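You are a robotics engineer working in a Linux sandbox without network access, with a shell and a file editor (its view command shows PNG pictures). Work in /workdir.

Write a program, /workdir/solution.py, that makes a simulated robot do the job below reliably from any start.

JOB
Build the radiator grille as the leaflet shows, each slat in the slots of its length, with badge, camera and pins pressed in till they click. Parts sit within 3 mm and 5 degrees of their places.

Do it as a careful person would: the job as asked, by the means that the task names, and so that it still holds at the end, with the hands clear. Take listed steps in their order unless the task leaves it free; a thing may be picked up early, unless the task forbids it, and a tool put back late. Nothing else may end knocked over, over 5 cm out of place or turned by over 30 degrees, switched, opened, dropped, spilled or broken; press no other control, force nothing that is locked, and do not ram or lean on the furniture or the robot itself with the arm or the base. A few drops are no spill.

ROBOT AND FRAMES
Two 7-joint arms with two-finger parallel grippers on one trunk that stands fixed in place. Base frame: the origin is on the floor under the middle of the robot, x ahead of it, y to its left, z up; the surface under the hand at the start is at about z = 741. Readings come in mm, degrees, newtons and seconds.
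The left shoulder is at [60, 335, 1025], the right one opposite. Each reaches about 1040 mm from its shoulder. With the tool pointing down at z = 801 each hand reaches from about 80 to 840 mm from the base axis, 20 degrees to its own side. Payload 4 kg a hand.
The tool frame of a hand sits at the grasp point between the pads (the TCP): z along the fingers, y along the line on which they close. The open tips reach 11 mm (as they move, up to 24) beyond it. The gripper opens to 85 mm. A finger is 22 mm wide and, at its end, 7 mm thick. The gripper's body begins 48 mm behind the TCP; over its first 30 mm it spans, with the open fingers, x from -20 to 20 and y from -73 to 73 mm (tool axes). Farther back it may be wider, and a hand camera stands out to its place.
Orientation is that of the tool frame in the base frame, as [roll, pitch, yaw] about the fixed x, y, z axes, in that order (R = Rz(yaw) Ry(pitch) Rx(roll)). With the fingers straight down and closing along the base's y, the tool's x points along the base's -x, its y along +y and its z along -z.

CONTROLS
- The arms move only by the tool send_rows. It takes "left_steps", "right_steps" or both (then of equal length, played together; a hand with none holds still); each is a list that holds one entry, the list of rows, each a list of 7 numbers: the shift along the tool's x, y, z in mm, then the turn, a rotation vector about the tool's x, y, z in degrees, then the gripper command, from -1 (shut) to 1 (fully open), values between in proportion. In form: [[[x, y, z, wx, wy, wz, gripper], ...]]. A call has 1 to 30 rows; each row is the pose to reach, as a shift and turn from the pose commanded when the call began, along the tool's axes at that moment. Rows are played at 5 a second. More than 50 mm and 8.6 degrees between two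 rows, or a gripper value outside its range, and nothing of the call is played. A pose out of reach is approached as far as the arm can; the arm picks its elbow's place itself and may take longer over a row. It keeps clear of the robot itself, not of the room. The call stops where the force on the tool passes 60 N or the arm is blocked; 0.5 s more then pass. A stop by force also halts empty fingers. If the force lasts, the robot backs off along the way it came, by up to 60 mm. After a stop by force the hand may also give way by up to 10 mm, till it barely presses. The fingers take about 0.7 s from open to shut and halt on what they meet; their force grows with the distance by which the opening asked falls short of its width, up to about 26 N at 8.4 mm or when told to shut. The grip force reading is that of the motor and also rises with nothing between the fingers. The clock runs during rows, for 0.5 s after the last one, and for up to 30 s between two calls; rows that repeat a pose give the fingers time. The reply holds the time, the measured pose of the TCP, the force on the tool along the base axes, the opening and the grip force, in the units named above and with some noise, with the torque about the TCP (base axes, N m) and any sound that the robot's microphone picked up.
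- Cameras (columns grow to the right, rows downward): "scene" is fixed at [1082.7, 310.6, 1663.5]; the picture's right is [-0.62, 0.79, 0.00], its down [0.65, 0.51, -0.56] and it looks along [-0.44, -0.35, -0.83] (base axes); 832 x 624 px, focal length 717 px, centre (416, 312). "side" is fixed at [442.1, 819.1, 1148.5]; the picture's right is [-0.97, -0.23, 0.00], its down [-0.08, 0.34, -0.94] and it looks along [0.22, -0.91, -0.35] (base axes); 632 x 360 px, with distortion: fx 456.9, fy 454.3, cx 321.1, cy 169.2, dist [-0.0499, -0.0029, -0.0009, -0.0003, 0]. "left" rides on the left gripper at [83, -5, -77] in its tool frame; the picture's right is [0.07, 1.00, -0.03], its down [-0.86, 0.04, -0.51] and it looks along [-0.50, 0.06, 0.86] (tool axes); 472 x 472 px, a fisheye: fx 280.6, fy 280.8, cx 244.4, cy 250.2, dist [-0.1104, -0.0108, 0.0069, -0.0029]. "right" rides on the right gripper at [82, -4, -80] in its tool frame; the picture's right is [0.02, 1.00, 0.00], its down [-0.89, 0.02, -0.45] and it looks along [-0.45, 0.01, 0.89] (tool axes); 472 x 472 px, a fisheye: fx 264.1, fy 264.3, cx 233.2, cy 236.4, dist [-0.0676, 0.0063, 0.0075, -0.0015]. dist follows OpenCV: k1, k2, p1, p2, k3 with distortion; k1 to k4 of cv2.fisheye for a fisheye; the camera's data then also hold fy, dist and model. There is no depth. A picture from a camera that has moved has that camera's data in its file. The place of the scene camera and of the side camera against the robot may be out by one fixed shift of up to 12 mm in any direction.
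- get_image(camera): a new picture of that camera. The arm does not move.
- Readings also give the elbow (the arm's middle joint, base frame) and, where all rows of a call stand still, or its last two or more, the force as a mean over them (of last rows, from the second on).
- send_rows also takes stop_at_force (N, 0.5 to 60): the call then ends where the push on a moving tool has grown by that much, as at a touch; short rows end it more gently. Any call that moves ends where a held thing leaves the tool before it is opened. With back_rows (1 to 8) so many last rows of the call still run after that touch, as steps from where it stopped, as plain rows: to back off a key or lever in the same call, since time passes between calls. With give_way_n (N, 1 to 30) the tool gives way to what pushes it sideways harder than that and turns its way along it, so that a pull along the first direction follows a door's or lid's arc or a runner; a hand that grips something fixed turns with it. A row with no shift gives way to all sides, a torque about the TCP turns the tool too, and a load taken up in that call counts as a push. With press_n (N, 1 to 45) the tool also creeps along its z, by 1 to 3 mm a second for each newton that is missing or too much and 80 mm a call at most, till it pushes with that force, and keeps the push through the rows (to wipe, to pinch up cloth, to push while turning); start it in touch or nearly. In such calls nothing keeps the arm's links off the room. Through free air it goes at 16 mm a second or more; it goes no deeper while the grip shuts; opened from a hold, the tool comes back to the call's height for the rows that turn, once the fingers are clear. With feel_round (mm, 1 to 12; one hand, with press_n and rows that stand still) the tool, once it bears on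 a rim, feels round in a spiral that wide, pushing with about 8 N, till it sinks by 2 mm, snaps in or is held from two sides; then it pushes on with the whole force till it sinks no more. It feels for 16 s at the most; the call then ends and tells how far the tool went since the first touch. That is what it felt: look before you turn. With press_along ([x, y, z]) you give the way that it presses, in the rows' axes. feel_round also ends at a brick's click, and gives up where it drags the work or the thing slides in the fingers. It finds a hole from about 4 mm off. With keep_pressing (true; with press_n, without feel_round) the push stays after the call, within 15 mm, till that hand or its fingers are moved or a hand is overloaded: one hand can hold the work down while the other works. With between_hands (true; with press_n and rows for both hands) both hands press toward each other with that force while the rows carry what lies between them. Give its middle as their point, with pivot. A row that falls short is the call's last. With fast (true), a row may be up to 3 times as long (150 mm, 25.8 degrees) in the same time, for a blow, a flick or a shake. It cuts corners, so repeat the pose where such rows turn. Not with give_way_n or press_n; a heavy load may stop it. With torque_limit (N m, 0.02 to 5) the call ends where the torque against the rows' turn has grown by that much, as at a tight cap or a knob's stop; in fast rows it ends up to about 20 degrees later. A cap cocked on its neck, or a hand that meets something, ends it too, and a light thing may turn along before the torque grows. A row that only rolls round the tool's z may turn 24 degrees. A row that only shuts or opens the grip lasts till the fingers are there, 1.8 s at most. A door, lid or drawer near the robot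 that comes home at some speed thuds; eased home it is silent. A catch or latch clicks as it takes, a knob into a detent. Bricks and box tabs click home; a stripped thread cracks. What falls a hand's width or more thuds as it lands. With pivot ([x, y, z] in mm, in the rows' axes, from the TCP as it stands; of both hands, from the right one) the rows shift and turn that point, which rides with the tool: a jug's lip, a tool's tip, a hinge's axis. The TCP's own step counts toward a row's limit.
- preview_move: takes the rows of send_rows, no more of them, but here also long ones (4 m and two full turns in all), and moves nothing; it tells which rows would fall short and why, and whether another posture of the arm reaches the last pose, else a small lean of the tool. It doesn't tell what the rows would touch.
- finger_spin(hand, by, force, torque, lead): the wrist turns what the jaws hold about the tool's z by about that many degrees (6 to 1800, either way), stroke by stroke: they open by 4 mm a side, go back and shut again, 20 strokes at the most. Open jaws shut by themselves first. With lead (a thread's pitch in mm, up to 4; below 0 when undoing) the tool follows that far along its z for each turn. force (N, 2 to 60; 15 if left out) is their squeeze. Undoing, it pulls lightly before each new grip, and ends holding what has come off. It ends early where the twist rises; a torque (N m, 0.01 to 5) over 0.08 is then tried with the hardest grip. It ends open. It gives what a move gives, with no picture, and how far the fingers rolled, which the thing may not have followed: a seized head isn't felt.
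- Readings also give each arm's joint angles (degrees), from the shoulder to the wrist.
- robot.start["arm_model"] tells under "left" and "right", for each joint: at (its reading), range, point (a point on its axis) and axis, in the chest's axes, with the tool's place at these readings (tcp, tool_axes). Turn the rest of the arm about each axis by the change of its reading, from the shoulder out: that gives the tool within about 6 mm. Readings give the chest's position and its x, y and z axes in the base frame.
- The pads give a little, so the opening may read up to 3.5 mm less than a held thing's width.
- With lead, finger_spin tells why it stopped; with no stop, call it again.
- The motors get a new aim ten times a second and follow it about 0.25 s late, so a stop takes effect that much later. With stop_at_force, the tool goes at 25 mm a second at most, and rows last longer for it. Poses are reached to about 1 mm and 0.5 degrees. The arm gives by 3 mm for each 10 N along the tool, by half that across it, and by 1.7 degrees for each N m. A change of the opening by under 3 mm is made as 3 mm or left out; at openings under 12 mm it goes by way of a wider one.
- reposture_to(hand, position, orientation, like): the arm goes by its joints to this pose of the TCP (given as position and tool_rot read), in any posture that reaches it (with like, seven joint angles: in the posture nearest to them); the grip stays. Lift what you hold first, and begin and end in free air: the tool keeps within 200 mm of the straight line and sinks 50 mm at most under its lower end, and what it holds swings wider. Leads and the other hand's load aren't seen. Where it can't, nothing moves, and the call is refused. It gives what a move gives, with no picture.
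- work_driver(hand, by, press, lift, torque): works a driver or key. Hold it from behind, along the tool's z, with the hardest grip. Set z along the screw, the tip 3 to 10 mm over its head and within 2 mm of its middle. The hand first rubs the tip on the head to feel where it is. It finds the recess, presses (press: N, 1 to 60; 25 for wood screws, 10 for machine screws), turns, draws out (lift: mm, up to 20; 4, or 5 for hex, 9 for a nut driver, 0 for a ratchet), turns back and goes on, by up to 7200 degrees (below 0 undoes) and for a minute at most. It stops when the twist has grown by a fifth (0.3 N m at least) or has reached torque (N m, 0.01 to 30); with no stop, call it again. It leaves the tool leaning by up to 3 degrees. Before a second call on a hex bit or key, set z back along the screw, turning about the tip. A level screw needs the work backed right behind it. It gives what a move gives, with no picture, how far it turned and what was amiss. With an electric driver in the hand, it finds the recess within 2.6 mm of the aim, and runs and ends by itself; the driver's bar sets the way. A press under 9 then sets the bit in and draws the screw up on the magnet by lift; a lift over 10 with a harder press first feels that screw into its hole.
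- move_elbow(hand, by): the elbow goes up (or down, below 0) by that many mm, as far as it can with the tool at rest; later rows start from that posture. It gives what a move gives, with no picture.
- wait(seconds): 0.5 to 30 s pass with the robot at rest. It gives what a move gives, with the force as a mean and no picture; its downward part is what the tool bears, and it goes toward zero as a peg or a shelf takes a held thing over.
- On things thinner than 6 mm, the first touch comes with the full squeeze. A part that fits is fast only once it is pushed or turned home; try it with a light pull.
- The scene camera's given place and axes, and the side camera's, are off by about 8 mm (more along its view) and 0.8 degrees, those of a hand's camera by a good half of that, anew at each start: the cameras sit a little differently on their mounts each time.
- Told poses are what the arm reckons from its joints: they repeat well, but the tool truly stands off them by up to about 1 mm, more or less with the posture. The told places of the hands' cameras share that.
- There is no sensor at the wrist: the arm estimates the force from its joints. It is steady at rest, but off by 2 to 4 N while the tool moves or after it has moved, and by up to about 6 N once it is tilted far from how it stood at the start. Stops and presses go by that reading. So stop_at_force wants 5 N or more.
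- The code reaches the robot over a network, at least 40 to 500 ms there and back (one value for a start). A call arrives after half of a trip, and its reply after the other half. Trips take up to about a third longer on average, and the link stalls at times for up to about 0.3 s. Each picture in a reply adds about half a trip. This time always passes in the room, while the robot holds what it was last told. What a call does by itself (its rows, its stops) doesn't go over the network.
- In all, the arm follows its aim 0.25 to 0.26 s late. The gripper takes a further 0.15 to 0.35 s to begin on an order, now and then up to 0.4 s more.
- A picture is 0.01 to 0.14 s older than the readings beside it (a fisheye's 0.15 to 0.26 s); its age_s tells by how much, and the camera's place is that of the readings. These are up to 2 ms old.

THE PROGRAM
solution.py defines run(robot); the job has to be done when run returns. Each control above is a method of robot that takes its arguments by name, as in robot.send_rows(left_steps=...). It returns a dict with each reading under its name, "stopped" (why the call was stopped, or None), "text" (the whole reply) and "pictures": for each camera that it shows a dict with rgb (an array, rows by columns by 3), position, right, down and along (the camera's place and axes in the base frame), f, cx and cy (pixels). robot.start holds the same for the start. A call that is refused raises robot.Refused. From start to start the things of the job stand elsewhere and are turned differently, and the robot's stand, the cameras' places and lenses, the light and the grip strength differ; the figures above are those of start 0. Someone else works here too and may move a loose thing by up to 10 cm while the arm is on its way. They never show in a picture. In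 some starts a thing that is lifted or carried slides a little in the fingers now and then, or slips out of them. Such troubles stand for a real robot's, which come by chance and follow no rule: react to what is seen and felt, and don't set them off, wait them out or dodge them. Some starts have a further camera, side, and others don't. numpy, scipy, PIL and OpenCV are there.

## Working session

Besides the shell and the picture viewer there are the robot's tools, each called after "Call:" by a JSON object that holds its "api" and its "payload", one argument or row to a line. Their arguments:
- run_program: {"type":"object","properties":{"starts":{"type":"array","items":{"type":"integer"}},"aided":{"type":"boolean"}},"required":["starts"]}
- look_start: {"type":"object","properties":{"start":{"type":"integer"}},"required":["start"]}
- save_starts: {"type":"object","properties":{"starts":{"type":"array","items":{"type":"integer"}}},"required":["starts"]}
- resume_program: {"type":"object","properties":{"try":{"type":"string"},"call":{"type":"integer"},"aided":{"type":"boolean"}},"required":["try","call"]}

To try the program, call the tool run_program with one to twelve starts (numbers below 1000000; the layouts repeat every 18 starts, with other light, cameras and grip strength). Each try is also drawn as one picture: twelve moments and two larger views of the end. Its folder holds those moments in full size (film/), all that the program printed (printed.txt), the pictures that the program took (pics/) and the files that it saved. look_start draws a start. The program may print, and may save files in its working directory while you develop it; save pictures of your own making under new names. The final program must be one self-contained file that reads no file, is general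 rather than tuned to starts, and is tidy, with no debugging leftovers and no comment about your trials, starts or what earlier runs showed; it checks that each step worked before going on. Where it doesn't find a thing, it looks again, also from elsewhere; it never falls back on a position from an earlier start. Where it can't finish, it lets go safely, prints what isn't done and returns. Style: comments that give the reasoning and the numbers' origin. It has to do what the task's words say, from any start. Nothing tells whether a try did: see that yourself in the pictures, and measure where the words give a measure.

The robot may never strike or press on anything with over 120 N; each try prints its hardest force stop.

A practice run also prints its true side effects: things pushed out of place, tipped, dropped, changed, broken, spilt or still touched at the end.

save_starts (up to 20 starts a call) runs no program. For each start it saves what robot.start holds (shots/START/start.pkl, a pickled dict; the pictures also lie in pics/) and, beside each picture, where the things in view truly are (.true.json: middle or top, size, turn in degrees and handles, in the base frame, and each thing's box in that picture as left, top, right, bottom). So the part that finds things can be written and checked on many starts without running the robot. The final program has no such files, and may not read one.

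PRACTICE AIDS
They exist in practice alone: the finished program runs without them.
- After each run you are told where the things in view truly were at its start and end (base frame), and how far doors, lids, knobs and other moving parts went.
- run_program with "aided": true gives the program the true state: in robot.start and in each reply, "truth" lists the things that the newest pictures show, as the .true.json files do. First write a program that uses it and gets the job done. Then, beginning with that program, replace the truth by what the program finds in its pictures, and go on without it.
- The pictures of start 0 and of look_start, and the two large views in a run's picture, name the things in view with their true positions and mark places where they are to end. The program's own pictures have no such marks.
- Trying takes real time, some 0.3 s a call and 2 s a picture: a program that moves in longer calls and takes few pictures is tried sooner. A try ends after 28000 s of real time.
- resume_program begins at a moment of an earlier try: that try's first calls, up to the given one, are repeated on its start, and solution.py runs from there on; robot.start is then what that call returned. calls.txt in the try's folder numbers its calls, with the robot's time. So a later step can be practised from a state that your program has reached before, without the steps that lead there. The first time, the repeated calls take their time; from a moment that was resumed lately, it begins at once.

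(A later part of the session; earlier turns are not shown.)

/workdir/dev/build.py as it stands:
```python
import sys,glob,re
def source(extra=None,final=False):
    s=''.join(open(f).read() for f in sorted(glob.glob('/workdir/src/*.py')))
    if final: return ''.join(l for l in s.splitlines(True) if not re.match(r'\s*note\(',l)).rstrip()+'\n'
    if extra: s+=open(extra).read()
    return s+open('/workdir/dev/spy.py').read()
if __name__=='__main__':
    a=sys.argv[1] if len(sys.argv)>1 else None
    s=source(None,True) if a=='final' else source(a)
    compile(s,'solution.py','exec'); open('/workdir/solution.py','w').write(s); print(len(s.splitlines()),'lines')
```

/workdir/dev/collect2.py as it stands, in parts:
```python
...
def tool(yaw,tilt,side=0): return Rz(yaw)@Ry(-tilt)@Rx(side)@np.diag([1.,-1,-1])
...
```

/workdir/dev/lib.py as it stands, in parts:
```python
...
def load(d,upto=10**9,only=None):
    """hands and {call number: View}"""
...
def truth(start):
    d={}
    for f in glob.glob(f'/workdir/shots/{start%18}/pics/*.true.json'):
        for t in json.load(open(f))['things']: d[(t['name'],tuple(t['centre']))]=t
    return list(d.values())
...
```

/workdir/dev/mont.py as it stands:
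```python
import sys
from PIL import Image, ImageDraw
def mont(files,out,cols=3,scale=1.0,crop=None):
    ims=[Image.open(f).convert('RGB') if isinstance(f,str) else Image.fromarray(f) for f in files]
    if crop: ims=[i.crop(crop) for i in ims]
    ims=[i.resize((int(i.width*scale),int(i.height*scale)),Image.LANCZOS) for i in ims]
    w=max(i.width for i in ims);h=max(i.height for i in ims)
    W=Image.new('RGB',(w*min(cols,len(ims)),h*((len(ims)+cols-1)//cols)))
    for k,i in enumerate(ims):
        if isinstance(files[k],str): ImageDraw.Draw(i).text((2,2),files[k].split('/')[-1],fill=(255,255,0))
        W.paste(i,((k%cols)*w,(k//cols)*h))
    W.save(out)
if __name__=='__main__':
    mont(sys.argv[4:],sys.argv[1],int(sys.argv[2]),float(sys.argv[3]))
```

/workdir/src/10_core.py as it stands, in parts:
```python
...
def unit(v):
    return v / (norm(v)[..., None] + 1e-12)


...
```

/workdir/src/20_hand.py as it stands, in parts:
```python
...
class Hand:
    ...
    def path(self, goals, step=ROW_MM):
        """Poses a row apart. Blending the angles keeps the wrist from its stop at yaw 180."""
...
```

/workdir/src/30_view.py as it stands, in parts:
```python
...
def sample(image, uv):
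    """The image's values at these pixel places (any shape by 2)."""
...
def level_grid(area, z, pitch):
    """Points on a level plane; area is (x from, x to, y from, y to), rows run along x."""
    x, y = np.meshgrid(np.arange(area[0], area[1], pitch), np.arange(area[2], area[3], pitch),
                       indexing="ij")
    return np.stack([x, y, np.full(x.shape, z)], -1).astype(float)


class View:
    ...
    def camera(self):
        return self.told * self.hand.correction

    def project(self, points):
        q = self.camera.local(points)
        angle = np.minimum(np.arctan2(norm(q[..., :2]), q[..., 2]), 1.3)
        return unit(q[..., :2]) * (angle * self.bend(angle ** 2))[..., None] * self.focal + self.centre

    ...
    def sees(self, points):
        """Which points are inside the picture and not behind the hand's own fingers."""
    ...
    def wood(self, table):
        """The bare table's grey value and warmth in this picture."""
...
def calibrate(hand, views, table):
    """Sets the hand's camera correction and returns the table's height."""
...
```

Call:
{"api": "run_program", "payload": {
  "starts": [1,2,4,5,8,9,13,14],
  "aided": true
}}

```text
start 1: the program ran to its end; ended at 111 s after 56 calls; force stops 0; side effects: none; picture: runs/006_start1/film.png
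truly, at the start (base frame, mm): longest slat middle [467.0, 258.0, 759.0], turned 73.0 degrees; longest slat middle [499.0, 344.0, 759.0], turned 111.0 degrees; long slat middle [799.0, 353.0, 759.0], turned 142.0 degrees; long slat middle [614.0, 249.0, 759.0], turned 115.0 degrees; medium slat middle [629.0, -245.0, 759.0], turned 95.0 degrees; medium slat middle [515.0, -278.0, 759.0], turned 77.0 degrees; short slat middle [631.0, -286.0, 759.0], turned 82.0 degrees; short slat middle [665.0, -454.0, 759.0], turned 70.0 degrees; shortest slat middle [537.0, -370.0, 759.0], turned -80.0 degrees; shortest slat middle [593.0, 465.0, 759.0], turned -119.0 degrees; centre bar middle [514.0, 411.0, 757.0], turned -97.0 degrees; grille surround middle [527.0, -11.0, 753.0], turned -95.0 degrees; ring badge middle [688.0, 333.0, 763.0], turned -85.0 degrees; front camera middle [694.0, 272.0, 765.0], turned -85.0 degrees; push pin middle [738.0, -234.0, 768.0], turned -85.0 degrees; push pin middle [741.0, -269.0, 768.0], turned -85.0 degrees
truly, at the end (base frame, mm): longest slat middle [467.0, 258.0, 759.0], turned 73.0 degrees; longest slat middle [499.0, 344.0, 759.0], turned 111.0 degrees; long slat middle [799.0, 353.0, 759.0], turned 142.0 degrees; long slat middle [614.0, 249.0, 759.0], turned 115.0 degrees; medium slat middle [629.0, -245.0, 759.0], turned 95.0 degrees; medium slat middle [515.0, -278.0, 759.0], turned 77.0 degrees; short slat middle [631.0, -286.0, 759.0], turned 82.0 degrees; short slat middle [665.0, -454.0, 759.0], turned 70.0 degrees; shortest slat middle [537.0, -370.0, 759.0], turned -80.0 degrees; shortest slat middle [593.0, 465.0, 759.0], turned -119.0 degrees; centre bar middle [514.0, 411.0, 757.0], turned -97.0 degrees;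 grille surround middle [527.0, -11.0, 753.0], turned -95.0 degrees; ring badge middle [688.0, 333.0, 763.0], turned -85.0 degrees; front camera middle [694.0, 272.0, 765.0], turned -85.0 degrees; push pin middle [738.0, -234.0, 768.0], turned -85.0 degrees; push pin middle [741.0, -269.0, 768.0], turned -85.0 degrees

start 2: the program ran to its end; ended at 82 s after 56 calls; force stops 0; side effects: none; picture: runs/006_start2/film.png
truly, at the start (base frame, mm): longest slat middle [608.0, 323.0, 761.0], turned -65.0 degrees; longest slat middle [685.0, -258.0, 761.0], turned -94.0 degrees; long slat middle [599.0, 243.0, 761.0], turned -83.0 degrees; long slat middle [497.0, -356.0, 761.0], turned -71.0 degrees; medium slat middle [523.0, -449.0, 761.0], turned 111.0 degrees; medium slat middle [653.0, -334.0, 761.0], turned 72.0 degrees; short slat middle [648.0, 388.0, 761.0], turned 62.0 degrees; short slat middle [578.0, 206.0, 761.0], turned 89.0 degrees; shortest slat middle [456.0, 181.0, 761.0], turned 103.0 degrees; shortest slat middle [818.0, -484.0, 761.0], turned 115.0 degrees; centre bar middle [513.0, 346.0, 758.0], turned -98.0 degrees; grille surround middle [524.0, -40.0, 755.0], turned -99.0 degrees; ring badge middle [713.0, 261.0, 764.0], turned -89.0 degrees; front camera middle [714.0, 205.0, 766.0], turned -89.0 degrees; push pin middle [722.0, -311.0, 769.0], turned -89.0 degrees; push pin middle [722.0, -343.0, 769.0], turned -89.0 degrees
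truly, at the end (base frame, mm): longest slat middle [608.0, 323.0, 761.0], turned -65.0 degrees; longest slat middle [685.0, -258.0, 761.0], turned -94.0 degrees; long slat middle [599.0, 243.0, 761.0], turned -83.0 degrees; long slat middle [497.0, -356.0, 761.0], turned -71.0 degrees; medium slat middle [523.0, -449.0, 761.0], turned 111.0 degrees; medium slat middle [653.0, -334.0, 761.0], turned 72.0 degrees; short slat middle [648.0, 388.0, 761.0], turned 62.0 degrees; short slat middle [578.0, 206.0, 761.0], turned 89.0 degrees; shortest slat middle [456.0, 181.0, 761.0], turned 103.0 degrees; shortest slat middle [818.0, -484.0, 761.0], turned 115.0 degrees; centre bar middle [513.0, 346.0, 758.0], turned -98.0 degrees; grille surround middle [524.0, -40.0, 755.0], turned -99.0 degrees; ring badge middle [713.0, 261.0, 764.0], turned -89.0 degrees; front camera middle [714.0, 205.0, 766.0], turned -89.0 degrees; push pin middle [722.0, -311.0, 769.0], turned -89.0 degrees; push pin middle [722.0, -343.0, 769.0], turned -89.0 degrees

start 4: the program ran to its end; ended at 91 s after 56 calls; force stops 0; side effects: none; picture: runs/006_start4/film.png
truly, at the start (base frame, mm): longest slat middle [492.0, -463.0, 759.0], turned -107.0 degrees; longest slat middle [562.0, 160.0, 759.0], turned 102.0 degrees; long slat middle [543.0, -313.0, 759.0], turned -94.0 degrees; long slat middle [589.0, -355.0, 759.0], turned -107.0 degrees; medium slat middle [854.0, 205.0, 759.0], turned 54.0 degrees; medium slat middle [597.0, -452.0, 759.0], turned 61.0 degrees; short slat middle [713.0, 324.0, 759.0], turned 69.0 degrees; short slat middle [808.0, -488.0, 759.0], turned 106.0 degrees; shortest slat middle [509.0, 241.0, 759.0], turned 84.0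 degrees; shortest slat middle [606.0, 208.0, 759.0], turned -104.0 degrees; centre bar middle [552.0, 336.0, 757.0], turned -123.0 degrees; grille surround middle [508.0, -82.0, 752.0], turned -83.0 degrees; ring badge middle [727.0, 232.0, 763.0], turned -92.0 degrees; front camera middle [725.0, 168.0, 765.0], turned -92.0 degrees; push pin middle [707.0, -334.0, 768.0], turned -92.0 degrees; push pin middle [706.0, -371.0, 768.0], turned -92.0 degrees
truly, at the end (base frame, mm): longest slat middle [492.0, -463.0, 759.0], turned -107.0 degrees; longest slat middle [562.0, 160.0, 759.0], turned 102.0 degrees; long slat middle [543.0, -313.0, 759.0], turned -94.0 degrees; long slat middle [589.0, -355.0, 759.0], turned -107.0 degrees; medium slat middle [854.0, 205.0, 759.0], turned 54.0 degrees; medium slat middle [597.0, -452.0, 759.0], turned 61.0 degrees; short slat middle [713.0, 324.0, 759.0], turned 69.0 degrees; short slat middle [808.0, -488.0, 759.0], turned 106.0 degrees; shortest slat middle [509.0, 241.0, 759.0], turned 84.0 degrees; shortest slat middle [606.0, 208.0, 759.0], turned -104.0 degrees; centre bar middle [552.0, 336.0, 757.0], turned -123.0 degrees; grille surround middle [508.0, -82.0, 752.0], turned -83.0 degrees; ring badge middle [727.0, 232.0, 763.0], turned -92.0 degrees; front camera middle [725.0, 168.0, 765.0], turned -92.0 degrees; push pin middle [707.0, -334.0, 768.0], turned -92.0 degrees; push pin middle [706.0, -371.0, 768.0], turned -92.0 degrees

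start 5: the program ran to its end; ended at 92 s after 56 calls; force stops 0; side effects: none; picture: runs/006_start5/film.png
truly, at the start (base frame, mm): longest slat middle [500.0, -357.0, 759.0], turned -70.0 degrees; longest slat middle [584.0, -296.0, 759.0], turned -99.0 degrees; long slat middle [684.0, 364.0, 759.0], turned 121.0 degrees; long slat middle [518.0, 300.0, 759.0], turned 73.0 degrees; medium slat middle [629.0, -370.0, 759.0], turned -110.0 degrees; medium slat middle [600.0, 441.0, 759.0], turned -106.0 degrees; short slat middle [588.0, 196.0, 759.0], turned -77.0 degrees; short slat middle [612.0, -251.0, 759.0], turned -96.0 degrees; shortest slat middle [523.0, 228.0, 759.0], turned -110.0 degrees; shortest slat middle [515.0, -261.0, 759.0], turned -88.0 degrees; centre bar middle [529.0, 365.0, 756.0], turned -86.0 degrees; grille surround middle [531.0, -20.0, 752.0], turned -94.0 degrees; ring badge middle [703.0, 307.0, 762.0], turned -87.0 degrees; front camera middle [705.0, 251.0, 764.0], turned -87.0 degrees; push pin middle [731.0, -264.0, 766.0], turned -87.0 degrees; push pin middle [732.0, -297.0, 766.0], turned -87.0 degrees
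truly, at the end (base frame, mm): longest slat middle [500.0, -357.0, 759.0], turned -70.0 degrees; longest slat middle [584.0, -296.0, 759.0], turned -99.0 degrees; long slat middle [684.0, 364.0, 759.0], turned 121.0 degrees; long slat middle [518.0, 300.0, 759.0], turned 73.0 degrees; medium slat middle [629.0, -370.0, 759.0], turned -110.0 degrees; medium slat middle [600.0, 441.0, 759.0], turned -106.0 degrees; short slat middle [588.0, 196.0, 759.0], turned -77.0 degrees; short slat middle [612.0, -251.0, 759.0], turned -96.0 degrees; shortest slat middle [523.0, 228.0, 759.0], turned -110.0 degrees; shortest slat middle [515.0, -261.0, 759.0], turned -88.0 degrees; centre bar middle [529.0, 365.0, 756.0], turned -86.0 degrees; grille surround middle [531.0, -20.0, 752.0], turned -94.0 degrees; ring badge middle [703.0, 307.0, 762.0], turned -87.0 degrees; front camera middle [705.0, 251.0, 764.0], turned -87.0 degrees; push pin middle [731.0, -264.0, 766.0], turned -87.0 degrees; push pin middle [732.0, -297.0, 766.0], turned -87.0 degrees

start 8: the program ran to its end; ended at 88 s after 56 calls; force stops 0; side effects: none; picture: runs/006_start8/film.png
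truly, at the start (base frame, mm): longest slat middle [647.0, -296.0, 747.0], turned -79.0 degrees; longest slat middle [648.0, -256.0, 747.0], turned -75.0 degrees; long slat middle [634.0, 494.0, 747.0], turned 118.0 degrees; long slat middle [544.0, 229.0, 747.0], turned 114.0 degrees; medium slat middle [701.0, -449.0, 747.0], turned -63.0 degrees; medium slat middle [462.0, 255.0, 747.0], turned -104.0 degrees; short slat middle [592.0, 288.0, 747.0], turned -56.0 degrees; short slat middle [696.0, 387.0, 747.0], turned -88.0 degrees; shortest slat middle [529.0, -414.0, 747.0], turned -66.0 degrees; shortest slat middle [547.0, -290.0, 747.0], turned -77.0 degrees; centre bar middle [537.0, 428.0, 744.0], turned -82.0 degrees; grille surround middle [501.0, -35.0, 740.0], turned -88.0 degrees; ring badge middle [696.0, 331.0, 750.0], turned -86.0 degrees; front camera middle [701.0, 269.0, 752.0], turned -86.0 degrees; push pin middle [740.0, -235.0, 755.0], turned -86.0 degrees; push pin middle [743.0, -271.0, 755.0], turned -86.0 degrees
truly, at the end (base frame, mm): longest slat middle [647.0, -296.0, 747.0], turned -79.0 degrees; longest slat middle [648.0, -256.0, 747.0], turned -75.0 degrees; long slat middle [634.0, 494.0, 747.0], turned 118.0 degrees; long slat middle [544.0, 229.0, 747.0], turned 114.0 degrees; medium slat middle [701.0, -449.0, 747.0], turned -63.0 degrees; medium slat middle [462.0, 255.0, 747.0], turned -104.0 degrees; short slat middle [592.0, 288.0, 747.0], turned -56.0 degrees; short slat middle [696.0, 387.0, 747.0], turned -88.0 degrees; shortest slat middle [529.0, -414.0, 747.0], turned -66.0 degrees; shortest slat middle [547.0, -290.0, 747.0], turned -77.0 degrees; centre bar middle [537.0, 428.0, 744.0], turned -82.0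 degrees; grille surround middle [501.0, -35.0, 740.0], turned -88.0 degrees; ring badge middle [696.0, 331.0, 750.0], turned -86.0 degrees; front camera middle [701.0, 269.0, 752.0], turned -86.0 degrees; push pin middle [740.0, -235.0, 755.0], turned -86.0 degrees; push pin middle [743.0, -271.0, 755.0], turned -86.0 degrees

start 9: the program ran to its end; ended at 86 s after 56 calls; force stops 0; side effects: none; picture: runs/006_start9/film.png
truly, at the start (base frame, mm): longest slat middle [600.0, 306.0, 751.0], turned -64.0 degrees; longest slat middle [666.0, -227.0, 751.0], turned -82.0 degrees; long slat middle [757.0, 460.0, 751.0], turned 106.0 degrees; long slat middle [441.0, 265.0, 751.0], turned 116.0 degrees; medium slat middle [624.0, -508.0, 751.0], turned -71.0 degrees; medium slat middle [593.0, -276.0, 751.0], turned 120.0 degrees; short slat middle [496.0, -348.0, 751.0], turned 89.0 degrees; short slat middle [563.0, -430.0, 751.0], turned -75.0 degrees; shortest slat middle [568.0, 243.0, 751.0], turned 96.0 degrees; shortest slat middle [785.0, 266.0, 751.0], turned 123.0 degrees; centre bar middle [467.0, 396.0, 749.0], turned -82.0 degrees; grille surround middle [503.0, 5.0, 745.0], turned -71.0 degrees; ring badge middle [688.0, 307.0, 755.0], turned -87.0 degrees; front camera middle [691.0, 251.0, 756.0], turned -87.0 degrees; push pin middle [719.0, -264.0, 759.0], turned -87.0 degrees; push pin middle [721.0, -297.0, 759.0], turned -87.0 degrees
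truly, at the end (base frame, mm): longest slat middle [600.0, 306.0, 751.0], turned -64.0 degrees; longest slat middle [666.0, -227.0, 751.0], turned -82.0 degrees; long slat middle [757.0, 460.0, 751.0], turned 106.0 degrees; long slat middle [441.0, 265.0, 751.0], turned 116.0 degrees; medium slat middle [624.0, -508.0, 751.0], turned -71.0 degrees; medium slat middle [593.0, -276.0, 751.0], turned 120.0 degrees; short slat middle [496.0, -348.0, 751.0], turned 89.0 degrees; short slat middle [563.0, -430.0, 751.0], turned -75.0 degrees; shortest slat middle [568.0, 243.0, 751.0], turned 96.0 degrees; shortest slat middle [785.0, 266.0, 751.0], turned 123.0 degrees; centre bar middle [467.0, 396.0, 749.0], turned -82.0 degrees; grille surround middle [503.0, 5.0, 745.0], turned -71.0 degrees; ring badge middle [688.0, 307.0, 755.0], turned -87.0 degrees; front camera middle [691.0, 251.0, 756.0], turned -87.0 degrees; push pin middle [719.0, -264.0, 759.0], turned -87.0 degrees; push pin middle [721.0, -297.0, 759.0], turned -87.0 degrees

start 13: the program ran to its end; ended at 88 s after 56 calls; force stops 0; side effects: none; picture: runs/006_start13/film.png
truly, at the start (base frame, mm): longest slat middle [588.0, 164.0, 745.0], turned 83.0 degrees; longest slat middle [605.0, -318.0, 745.0], turned -71.0 degrees; long slat middle [578.0, 248.0, 745.0], turned -55.0 degrees; long slat middle [624.0, -421.0, 745.0], turned -89.0 degrees; medium slat middle [614.0, -278.0, 745.0], turned 97.0 degrees; medium slat middle [596.0, 332.0, 745.0], turned -82.0 degrees; short slat middle [573.0, -360.0, 745.0], turned -67.0 degrees; short slat middle [806.0, 315.0, 745.0], turned -92.0 degrees; shortest slat middle [678.0, 414.0, 745.0], turned -103.0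 degrees; shortest slat middle [665.0, -483.0, 745.0], turned -91.0 degrees; centre bar middle [567.0, 428.0, 742.0], turned -80.0 degrees; grille surround middle [511.0, -59.0, 738.0], turned -99.0 degrees; ring badge middle [711.0, 293.0, 748.0], turned -87.0 degrees; front camera middle [714.0, 233.0, 750.0], turned -87.0 degrees; push pin middle [743.0, -275.0, 753.0], turned -87.0 degrees; push pin middle [745.0, -310.0, 753.0], turned -87.0 degrees
truly, at the end (base frame, mm): longest slat middle [588.0, 164.0, 745.0], turned 83.0 degrees; longest slat middle [605.0, -318.0, 745.0], turned -71.0 degrees; long slat middle [578.0, 248.0, 745.0], turned -55.0 degrees; long slat middle [624.0, -421.0, 745.0], turned -89.0 degrees; medium slat middle [614.0, -278.0, 745.0], turned 97.0 degrees; medium slat middle [596.0, 332.0, 745.0], turned -82.0 degrees; short slat middle [573.0, -360.0, 745.0], turned -67.0 degrees; short slat middle [806.0, 315.0, 745.0], turned -92.0 degrees; shortest slat middle [678.0, 414.0, 745.0], turned -103.0 degrees; shortest slat middle [665.0, -483.0, 745.0], turned -91.0 degrees; centre bar middle [567.0, 428.0, 742.0], turned -80.0 degrees; grille surround middle [511.0, -59.0, 738.0], turned -99.0 degrees; ring badge middle [711.0, 293.0, 748.0], turned -87.0 degrees; front camera middle [714.0, 233.0, 750.0], turned -87.0 degrees; push pin middle [743.0, -275.0, 753.0], turned -87.0 degrees; push pin middle [745.0, -310.0, 753.0], turned -87.0 degrees

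start 14: the program ran to its end; ended at 106 s after 56 calls; force stops 0; side effects: none; picture: runs/006_start14/film.png
truly, at the start (base frame, mm): longest slat middle [613.0, 204.0, 746.0], turned -79.0 degrees; longest slat middle [557.0, -359.0, 746.0], turned -89.0 degrees; long slat middle [660.0, -280.0, 746.0], turned 75.0 degrees; long slat middle [584.0, -424.0, 746.0], turned -106.0 degrees; medium slat middle [795.0, 363.0, 746.0], turned -99.0 degrees; medium slat middle [584.0, 239.0, 746.0], turned -98.0 degrees; short slat middle [548.0, 300.0, 746.0], turned -82.0 degrees; short slat middle [713.0, 443.0, 746.0], turned -72.0 degrees; shortest slat middle [524.0, -308.0, 746.0], turned -73.0 degrees; shortest slat middle [792.0, -447.0, 746.0], turned 119.0 degrees; centre bar middle [570.0, 389.0, 744.0], turned -109.0 degrees; grille surround middle [518.0, -59.0, 740.0], turned -99.0 degrees; ring badge middle [718.0, 293.0, 750.0], turned -89.0 degrees; front camera middle [719.0, 228.0, 752.0], turned -89.0 degrees; push pin middle [730.0, -273.0, 756.0], turned -89.0 degrees; push pin middle [730.0, -311.0, 756.0], turned -89.0 degrees
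truly, at the end (base frame, mm): longest slat middle [613.0, 204.0, 746.0], turned -79.0 degrees; longest slat middle [557.0, -359.0, 746.0], turned -89.0 degrees; long slat middle [660.0, -280.0, 746.0], turned 75.0 degrees; long slat middle [584.0, -424.0, 746.0], turned -106.0 degrees; medium slat middle [795.0, 363.0, 746.0], turned -99.0 degrees; medium slat middle [584.0, 239.0, 746.0], turned -98.0 degrees; short slat middle [548.0, 300.0, 746.0], turned -82.0 degrees; short slat middle [713.0, 443.0, 746.0], turned -72.0 degrees; shortest slat middle [524.0, -308.0, 746.0], turned -73.0 degrees; shortest slat middle [792.0, -447.0, 746.0], turned 119.0 degrees; centre bar middle [570.0, 389.0, 744.0], turned -109.0 degrees; grille surround middle [518.0, -59.0, 740.0], turned -99.0 degrees; ring badge middle [718.0, 293.0, 750.0], turned -89.0 degrees; front camera middle [719.0, 228.0, 752.0], turned -89.0 degrees; push pin middle [730.0, -273.0, 756.0], turned -89.0 degrees; push pin middle [730.0, -311.0, 756.0], turned -89.0 degrees
```

```bash
cd /workdir/dev; cat > t_cal.py <<'E'
from lib import *
ims=[]
for s in (1,2,4,5,8,9,13,14):
    r,H,V=load(f'006_start{s}'); z=min(t['foot_top_z'][0] for t in truth(s))
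    for h in H.values():
        vs=[v for v in V.values() if v.hand is h]
        t=time.time(); tz=calibrate(h,vs[:-1],741); t=time.time()-t
        v=vs[-1]
        ys=np.arange(-16,16.01,.05); P=np.stack(np.meshgrid([11.],ys,np.arange(-8,8,1.),indexing='ij'),-1)[0]
        g=sample(v.grey,v.project(v.tool(P))).mean(1); k=np.argmin([np.abs(g[i-160:i+161]-g[i-160:i+161][::-1]).sum() for i in range(280,361)])+280
        zs=np.arange(-18,-9,.05); P=np.stack(np.meshgrid([11.],[-3.5,-2.5,2.5,3.5],zs,indexing='ij'),-1)[0]
        g=sample(v.grey,v.project(v.tool(P))).mean(0); dz=zs[np.argmax(np.gradient(cv2.GaussianBlur(g[None],(0,0),8)[0]))]
        print(s,h.name,z,round(tz,2),h.correction.p,Rotation.from_matrix(h.correction.R).as_rotvec(degrees=True),'finger y',ys[k].round(2),'z',dz.round(2),'wood',np.round(v.wood(tz),2),round(t,1))
        h.table=tz
    for h in H.values(): h.robot=None
    pickle.dump((H,V),open(f'/tmp/sv{s}.pkl','wb'))
E
python t_cal.py; cut -c1-120 ../runs/006_start1/notes.txt
```

```text
1 left 747.0 747.43 [-1.66 -1.38 -0.47] [-0.14 -0.29 -0.16] finger y 0.4 z -14.05 wood [104.71   0.3 ] 4.9
1 right 747.0 747.11 [ 1.13 -2.35  1.26] [-0.44 -0.    0.25] finger y 0.45 z -13.5 wood [82.94  0.3 ] 4.8
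2 left 749.0 749.43 [ 0.45  2.73 -3.34] [-0.26 -0.69  0.11] finger y 0.65 z -14.15 wood [137.83   0.31] 4.6
2 right 749.0 749.87 [4.02 0.   1.18] [ 0.04 -0.26 -0.23] finger y 0.65 z -14.45 wood [113.97   0.33] 4.5
4 left 746.0 746.34 [ 5.02 -7.65  3.8 ] [ 0.41 -0.23 -0.15] finger y 0.05 z -13.65 wood [115.33   0.23] 4.9
4 right 746.0 746.57 [-6.01  2.11  7.31] [-0.37  0.03 -0.22] finger y 0.15 z -13.4 wood [104.64   0.2 ] 4.3
5 left 747.0 747.49 [ 3.29  3.45 -7.71] [-0.11 -0.06 -0.15] finger y 0.5 z -13.15 wood [176.55   0.33] 4.6
5 right 747.0 747.17 [-1.21  4.61 -1.63] [ 0.22  0.11 -0.13] finger y 0.2 z -13.65 wood [129.23   0.32] 4.5
8 left 734.0 734.11 [1.43 8.13 7.98] [ 0.11 -0.35 -0.49] finger y 0.0 z -13.7 wood [137.83   0.29] 4.3
8 right 734.0 734.2 [-2.33 -3.91  3.45] [-0.36 -0.31 -0.23] finger y -0.05 z -13.55 wood [97.2   0.27] 4.6
9 left 740.0 740.08 [  3.61   0.57 -10.07] [-0.3   0.1   0.11] finger y 0.05 z -13.4 wood [115.05   0.34] 4.5
9 right 740.0 740.46 [1.   3.47 3.87] [-0.01 -0.21 -0.23] finger y 0.2 z -14.05 wood [121.44   0.37] 4.7
13 left 732.0 732.48 [3.61 5.44 3.04] [ 0.62 -0.23 -0.03] finger y 0.05 z -13.65 wood [176.71   0.25] 5.0
13 right 732.0 732.27 [ 1.44 -4.66  5.95] [ 0.46  0.11 -0.24] finger y 0.2 z -13.3 wood [154.09   0.24] 5.3
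14 left 733.0 732.92 [-1.86  3.34 -1.38] [ 0.1  -0.3   0.38] finger y 0.2 z -13.5 wood [122.31   0.19] 4.5
14 right 733.0 733.68 [ 2.69 -0.67 -0.27] [-0.07 -0.13 -0.06] finger y 0.25 z -14.05 wood [114.13   0.26] 4.6
[7] <[473.6, 465.7, 904.6] -0.00> [-36.0, 17.3, -13.7, 122.0, -13.1, 21.1, 35.0]
[9] <[704.8, 464.7, 905.3] 0.10> [-16.3, 40.2, -3.1, 79.3, -5.4, 39.1, 17.8]
[11] <[704.3, 249.8, 905.7] -0.10> [11.9, 38.7, 5.7, 82.0, -0.7, 37.5, -7.6]
[13] <[694.9, 35.9, 905.0] 0.00> [35.3, 46.8, 12.1, 66.4, 2.2, 47.9, -29.6]
[15] <[493.9, 33.1, 906.1] 0.10> [55.9, 28.2, 18.9, 103.2, 9.0, 33.4, -47.2]
[17] <[472.3, 250.0, 906.0] 0.10> [25.4, 14.2, 12.9, 125.6, 5.3, 19.3, -18.2]
[19] <[539.5, 269.3, 869.3] 60.20> [22.0, 34.9, 22.9, 95.2, -16.0, 52.7, -53.2]
[21] <[561.0, 248.6, 870.5] 120.20> [31.8, 40.5, 38.0, 89.7, -27.7, 59.6, -106.4]
[23] <[546.0, 300.1, 865.0] -0.30> [6.3, 41.2, 5.8, 81.9, -4.5, 67.2, 0.7]
[25] <[538.9, 331.2, 870.8] -60.00> [-6.9, 34.3, -10.3, 94.3, 7.4, 52.3, 53.8]
[27] <[561.1, 350.8, 869.7] -120.00> [-17.7, 38.8, -24.9, 89.5, 18.8, 55.7, 107.0]
[29] <[540.7, 250.8, 851.8] 0.00> [18.9, 29.3, 11.2, 111.1, -7.4, 25.2, -3.4]
[32] <[473.5, -545.6, 904.8] 0.10> [-47.3, 21.9, -14.7, 114.6, -15.1, 27.0, 47.1]
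[34] <[704.2, -544.7, 906.1] 0.20> [-24.5, 43.3, -4.3, 73.1, -7.5, 43.3, 26.6]
[36] <[704.4, -329.9, 905.7] -0.00> [1.8, 38.0, 3.2, 83.5, -3.3, 36.4, 2.5]
[38] <[694.6, -114.8, 905.7] -0.10> [28.6, 42.2, 11.3, 75.5, 0.7, 42.2, -22.2]
[40] <[493.6, -114.9, 905.6] -0.10> [48.5, 22.8, 19.5, 112.9, 8.6, 26.9, -38.9]
[42] <[474.1, -329.5, 904.7] -0.10> [3.4, 13.4, 4.4, 127.0, -4.4, 17.7, 4.5]
[44] <[539.7, -411.2, 869.3] 60.40> [-18.7, 35.6, -14.1, 92.9, 10.4, 52.9, 61.1]
[46] <[561.5, -431.0, 870.0] 120.00> [-29.2, 41.1, -29.8, 87.0, 22.4, 58.0, 113.6]
[48] <[545.4, -380.4, 865.5] -0.20> [-4.2, 41.1, 2.4, 81.9, -0.8, 66.8, 6.3]
[50] <[539.4, -348.4, 870.1] -60.10> [9.1, 34.1, 17.6, 95.3, -12.4, 52.4, -46.8]
[52] <[560.5, -329.7, 869.6] -120.10> [20.3, 38.8, 33.3, 91.1, -24.0, 57.5, -99.8]
[54] <[541.1, -330.2, 851.5] -0.00> [-1.9, 28.7, -2.3, 112.1, 2.9, 24.1, -2.6]
[56] cpu 0.38
```

```bash
cd /workdir/dev; cat > /tmp/t.py <<'E'
import sys; sys.path.insert(0,'/workdir/dev')
from lib import *
ims=[]
for s in (4,5,13,14):
    H,V=pickle.load(open(f'/tmp/sv{s}.pkl','rb')); z=H['left'].table
    ch=[]
    for dz,kind in ((22,'n'),(8,'d'),(11,'n')):
        P=level_grid((340,960,-720,600),z+dz,1.8); A=0;W=1e-6
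        for v in V.values():
            g,w=v.wood(z); uv=v.project(P); wt=v.sees(P)*np.clip(unit(v.camera.p-P)[...,2]-.7,0,1)**2
            f=np.clip((0.7-sample(v.warmth,uv)/w)/.35,0,1) if kind=='n' else np.clip((0.6-sample(v.grey,uv)/g)/.2,0,1)
            A=A+f*wt;W=W+wt
        ch.append(A/W)
    ims.append((np.stack(ch,-1)[::-1,::-1]*255).astype(np.uint8))
mont(ims,'/workdir/v/m.png',2)
E
python /tmp/t.py
```

```text
(no output)
```

View /workdir/v/m.png

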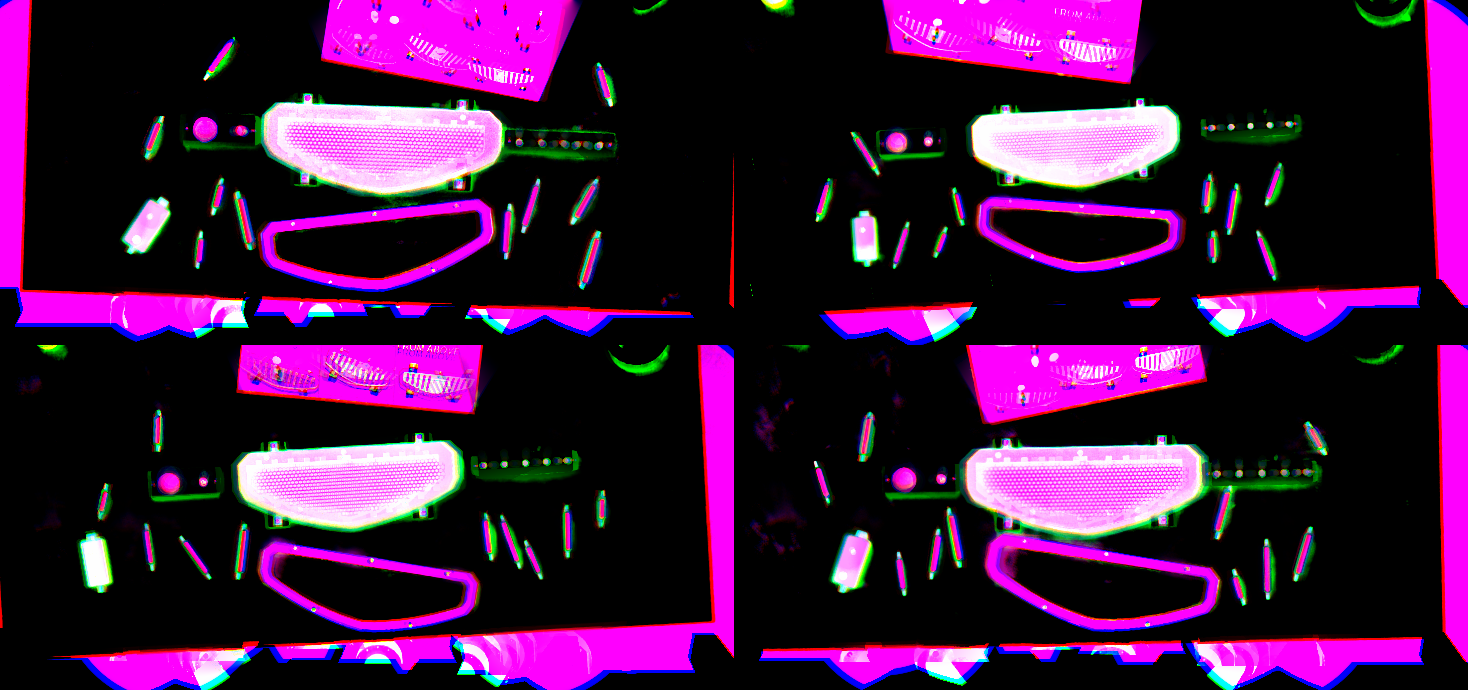

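```bash
cd /workdir && ls && ls dev src runs && cat src/10_core.py src/20_hand.py
```

```text
dev
pics
runs
shots
solution.py
src
start0
v
dev:
base.py
build.py
cal.py
cams0.pkl
cams1.pkl
collect1.py
collect2.py
g1.py
g2.py
g4.py
gv.py
lib.py
mont.py
run_survey.py
spy.py
t_cal.py

runs:
002_start0
003_start0
003_start14
003_start5
003_start7
005_start54
005_start90
006_start1
006_start13
006_start14
006_start2
006_start4
006_start5
006_start8
006_start9

src:
10_core.py
20_hand.py
30_view.py
import itertools
import math

import cv2
import numpy as np
from scipy.optimize import least_squares
from scipy.spatial.transform import Rotation

UP = np.array([0.0, 0.0, 1.0])


class Failed(Exception):
    """A step that didn't work out; the text says which."""


# ----------------------------------------------------------------------------------------------
# Frames
# ----------------------------------------------------------------------------------------------

class Frame:
    """A rigid pose: origin p and axes R (columns) in its parent's frame."""

    def __init__(self, p, R=np.eye(3)):
        self.p, self.R = np.array(p, float), np.array(R, float)

    def __call__(self, points):
        return np.asarray(points, float) @ self.R.T + self.p

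    def __mul__(self, other):
        return Frame(self(other.p), self.R @ other.R)

    def inverse(self):
        return Frame(-self.p @ self.R, self.R.T)

    def local(self, points):
        return (np.asarray(points, float) - self.p) @ self.R

    def moved(self, shift):
        return Frame(self.p + shift, self.R)

    def at_height(self, z):
        return Frame([self.p[0], self.p[1], z], self.R)

    @property
    def yaw(self):
        return math.degrees(math.atan2(self.R[1, 0], self.R[0, 0]))


def turn(yaw, lean=0.0, roll=0.0):
    return Rotation.from_euler("ZYX", [yaw, -lean, roll], degrees=True).as_matrix()


# At yaw 0 and lean 0 the fingers point down, close along y, and the camera is on the far side.
# That is half a turn from the start, where the last joint is close to its end. Leaning swings
# the fingertips away from the robot, which adds reach and lifts the camera clear of the leaflet.
FINGERS_DOWN = np.diag([1.0, -1.0, -1.0])


def tool_axes(yaw, lean, roll=0.0):
    return turn(yaw, lean, roll) @ FINGERS_DOWN


def tool_angles(R):
    return Rotation.from_matrix(R @ FINGERS_DOWN).as_euler("ZYX", degrees=True) * [1, -1, 1]


def wrap(angle, period=360.0):
    return (angle + period / 2) % period - period / 2


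def norm(v):
    return np.linalg.norm(v, axis=-1)


def unit(v):
    return v / (norm(v)[..., None] + 1e-12)


def crosses_box(eye, points, low, high):
    """Whether the sight lines from eye to the points pass through an axis-parallel box."""
    step = np.where(np.abs(points - eye) < 1e-9, 1e-9, points - eye)
    a, b = (np.asarray(low) - eye) / step, (np.asarray(high) - eye) / step
    enter, leave = np.minimum(a, b).max(-1), np.maximum(a, b).min(-1)
    return (enter < leave) & (enter < 1) & (leave > 0)


# ----------------------------------------------------------------------------------------------
# Hands
# ----------------------------------------------------------------------------------------------

OPEN = 85.0          # widest opening
PAD_HALF = 11.0      # half a finger's width
TIP = 20.7           # the nearly shut fingertips beyond the TCP, as the hand cameras show them
FINGER = 13.0        # a finger's thickness just behind its thin tip
WRIST = 310.0        # from the TCP back to the wrist joint (arm_model)
REACH = (275, 716)   # shoulder to wrist with the elbow bent between 140 and 25 degrees
ROW_MM, ROW_DEGREES, ROWS = 45.0, 8.0, 30   # within the limits of send_rows


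class Hand:
    """One arm with its gripper and camera."""

    def __init__(self, robot, name):
        self.robot, self.name = robot, name
        self.side = 1 if name == "left" else -1
        self.opening = OPEN
        self.sounds = []
        self.read(robot.start)
        self.shoulder = np.add(robot.start["chest position"],
                               robot.start["arm_model"][name]["point"][1])
        self.mounts = []                       # the camera's told place on the hand, per picture
        self.correction = Frame([0, 0, 0])     # its true place against the told one

    def read(self, reply):
        name = self.name
        axes = Rotation.from_euler("xyz", reply[name + "_tool_rot"], degrees=True).as_matrix()
        self.pose = Frame(reply[name + "_position"], axes)
        self.gap = reply[name + "_finger_gap"]
        self.force = np.array(reply.get(name + "_mean force", reply[name + "_force"]), float)
        self.joints = reply[name + "_joint angles"]
        self.reply = reply

    def slack(self, pose):
        """By how many mm the wrist is inside its comfortable range at this pose."""
        span = norm(pose([0, 0, -WRIST]) - self.shoulder)
        return min(span - REACH[0], REACH[1] - span)

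    def rows(self, poses):
        """Rows are reckoned from the measured pose, so each call also takes out the last error."""
        grip = float(np.clip(2 * self.opening / OPEN - 1, -1, 1))
        steps = [self.pose.inverse() * pose for pose in poses]
        return [[*step.p.tolist(), *Rotation.from_matrix(step.R).as_rotvec(degrees=True).tolist(),
                 grip] for step in steps]

    def path(self, goals, step=ROW_MM):
        """Poses a row apart. Blending the angles keeps the wrist from its stop at yaw 180."""
        poses, last = [], self.pose
        for goal in goals:
            a, b = tool_angles(last.R), tool_angles(goal.R)
            count = max(1, math.ceil(norm(goal.p - last.p) / step),
                        math.ceil(norm(b - a) / ROW_DEGREES))
            poses += [Frame(last.p + (goal.p - last.p) * t, tool_axes(*(a + (b - a) * t)))
                      for t in np.arange(1, count + 1) / count]
            last = goal
        return poses

    def move(self, *goals, opening=None, step=ROW_MM):
        """Goes through free air by way of these poses, and comes to rest."""
        if opening is not None:
            self.opening = opening
        poses = self.path(goals, step)
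        trouble = play({self: poses + poses[-1:]})
        if trouble:
            raise Failed(f"the {self.name} hand didn't get there ({trouble})")

    def feel(self, goal, force, step=2.0):
        """Goes slowly toward the goal; tells whether a touch stopped it."""
        return bool(play({self: self.path([goal], step)}, stop_at_force=force))

    def grip(self, opening):
        self.opening = opening
        play({self: [self.pose] * 3})

    def face_forward(self):
        """Makes the half turn from the start pose, away from the last joint's nearer stop."""
        model = self.robot.start["arm_model"][self.name]
        sense = np.sign(np.dot(model["axis"][6], model["tool_axes"][2]))
        by = min((self.pose.yaw + k for k in (-360, 0, 360)),
                 key=lambda angle: abs(self.joints[6] + sense * angle))
        rows = [[0, 0, 0, 0, 0, by * k / 12, 1] for k in range(1, 13)]
        self.read(self.robot.send_rows(**{self.name + "_steps": [rows]}))

    def park(self):
        """Rises, waits at its own side, and brings a strayed elbow back up."""
        home = Frame([440, 500 * self.side, 960], tool_axes(0, 15))
        if norm(self.pose.p - home.p) > 10:
            self.move(self.pose.at_height(max(self.pose.p[2], 880)), home)
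        if abs(self.joints[2]) > 35:
            try:
                self.read(self.robot.reposture_to(
                    hand=self.name, position=home.p.tolist(), orientation=[180, -15, 0],
                    like=[-25, 15, 0, 110, 0, 40, 20]))
            except self.robot.Refused:
                pass                           # the posture it has will do as well

    def look(self):
        picture = self.robot.get_image(camera=self.name)["pictures"][self.name]
        view = View(picture, self)
        self.mounts.append(self.pose.inverse() * view.told)
        # The camera's place is told without noise, so with the mean mount it gives the finer pose.
        mount = Frame(np.mean([m.p for m in self.mounts], 0),
                      Rotation.from_matrix([m.R for m in self.mounts]).mean().as_matrix())
        self.pose = view.tool = view.told * mount.inverse()
        return view


def play(paths, **options):
    """Plays equally long lists of poses, one per hand; returns why it ended early, if it did."""
    robot, count = next((hand.robot, len(poses)) for hand, poses in paths.items())
    for first in range(0, count, ROWS):
        steps = {hand.name + "_steps": [hand.rows(poses[first:first + ROWS])]
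                 for hand, poses in paths.items()}
        reply = robot.send_rows(**steps, **options)
        for hand in paths:
            hand.read(reply)
        trouble = reply["stopped"] or next((key for key in reply if "out of reach" in key), None)
        if trouble:
            return trouble
    return None
```

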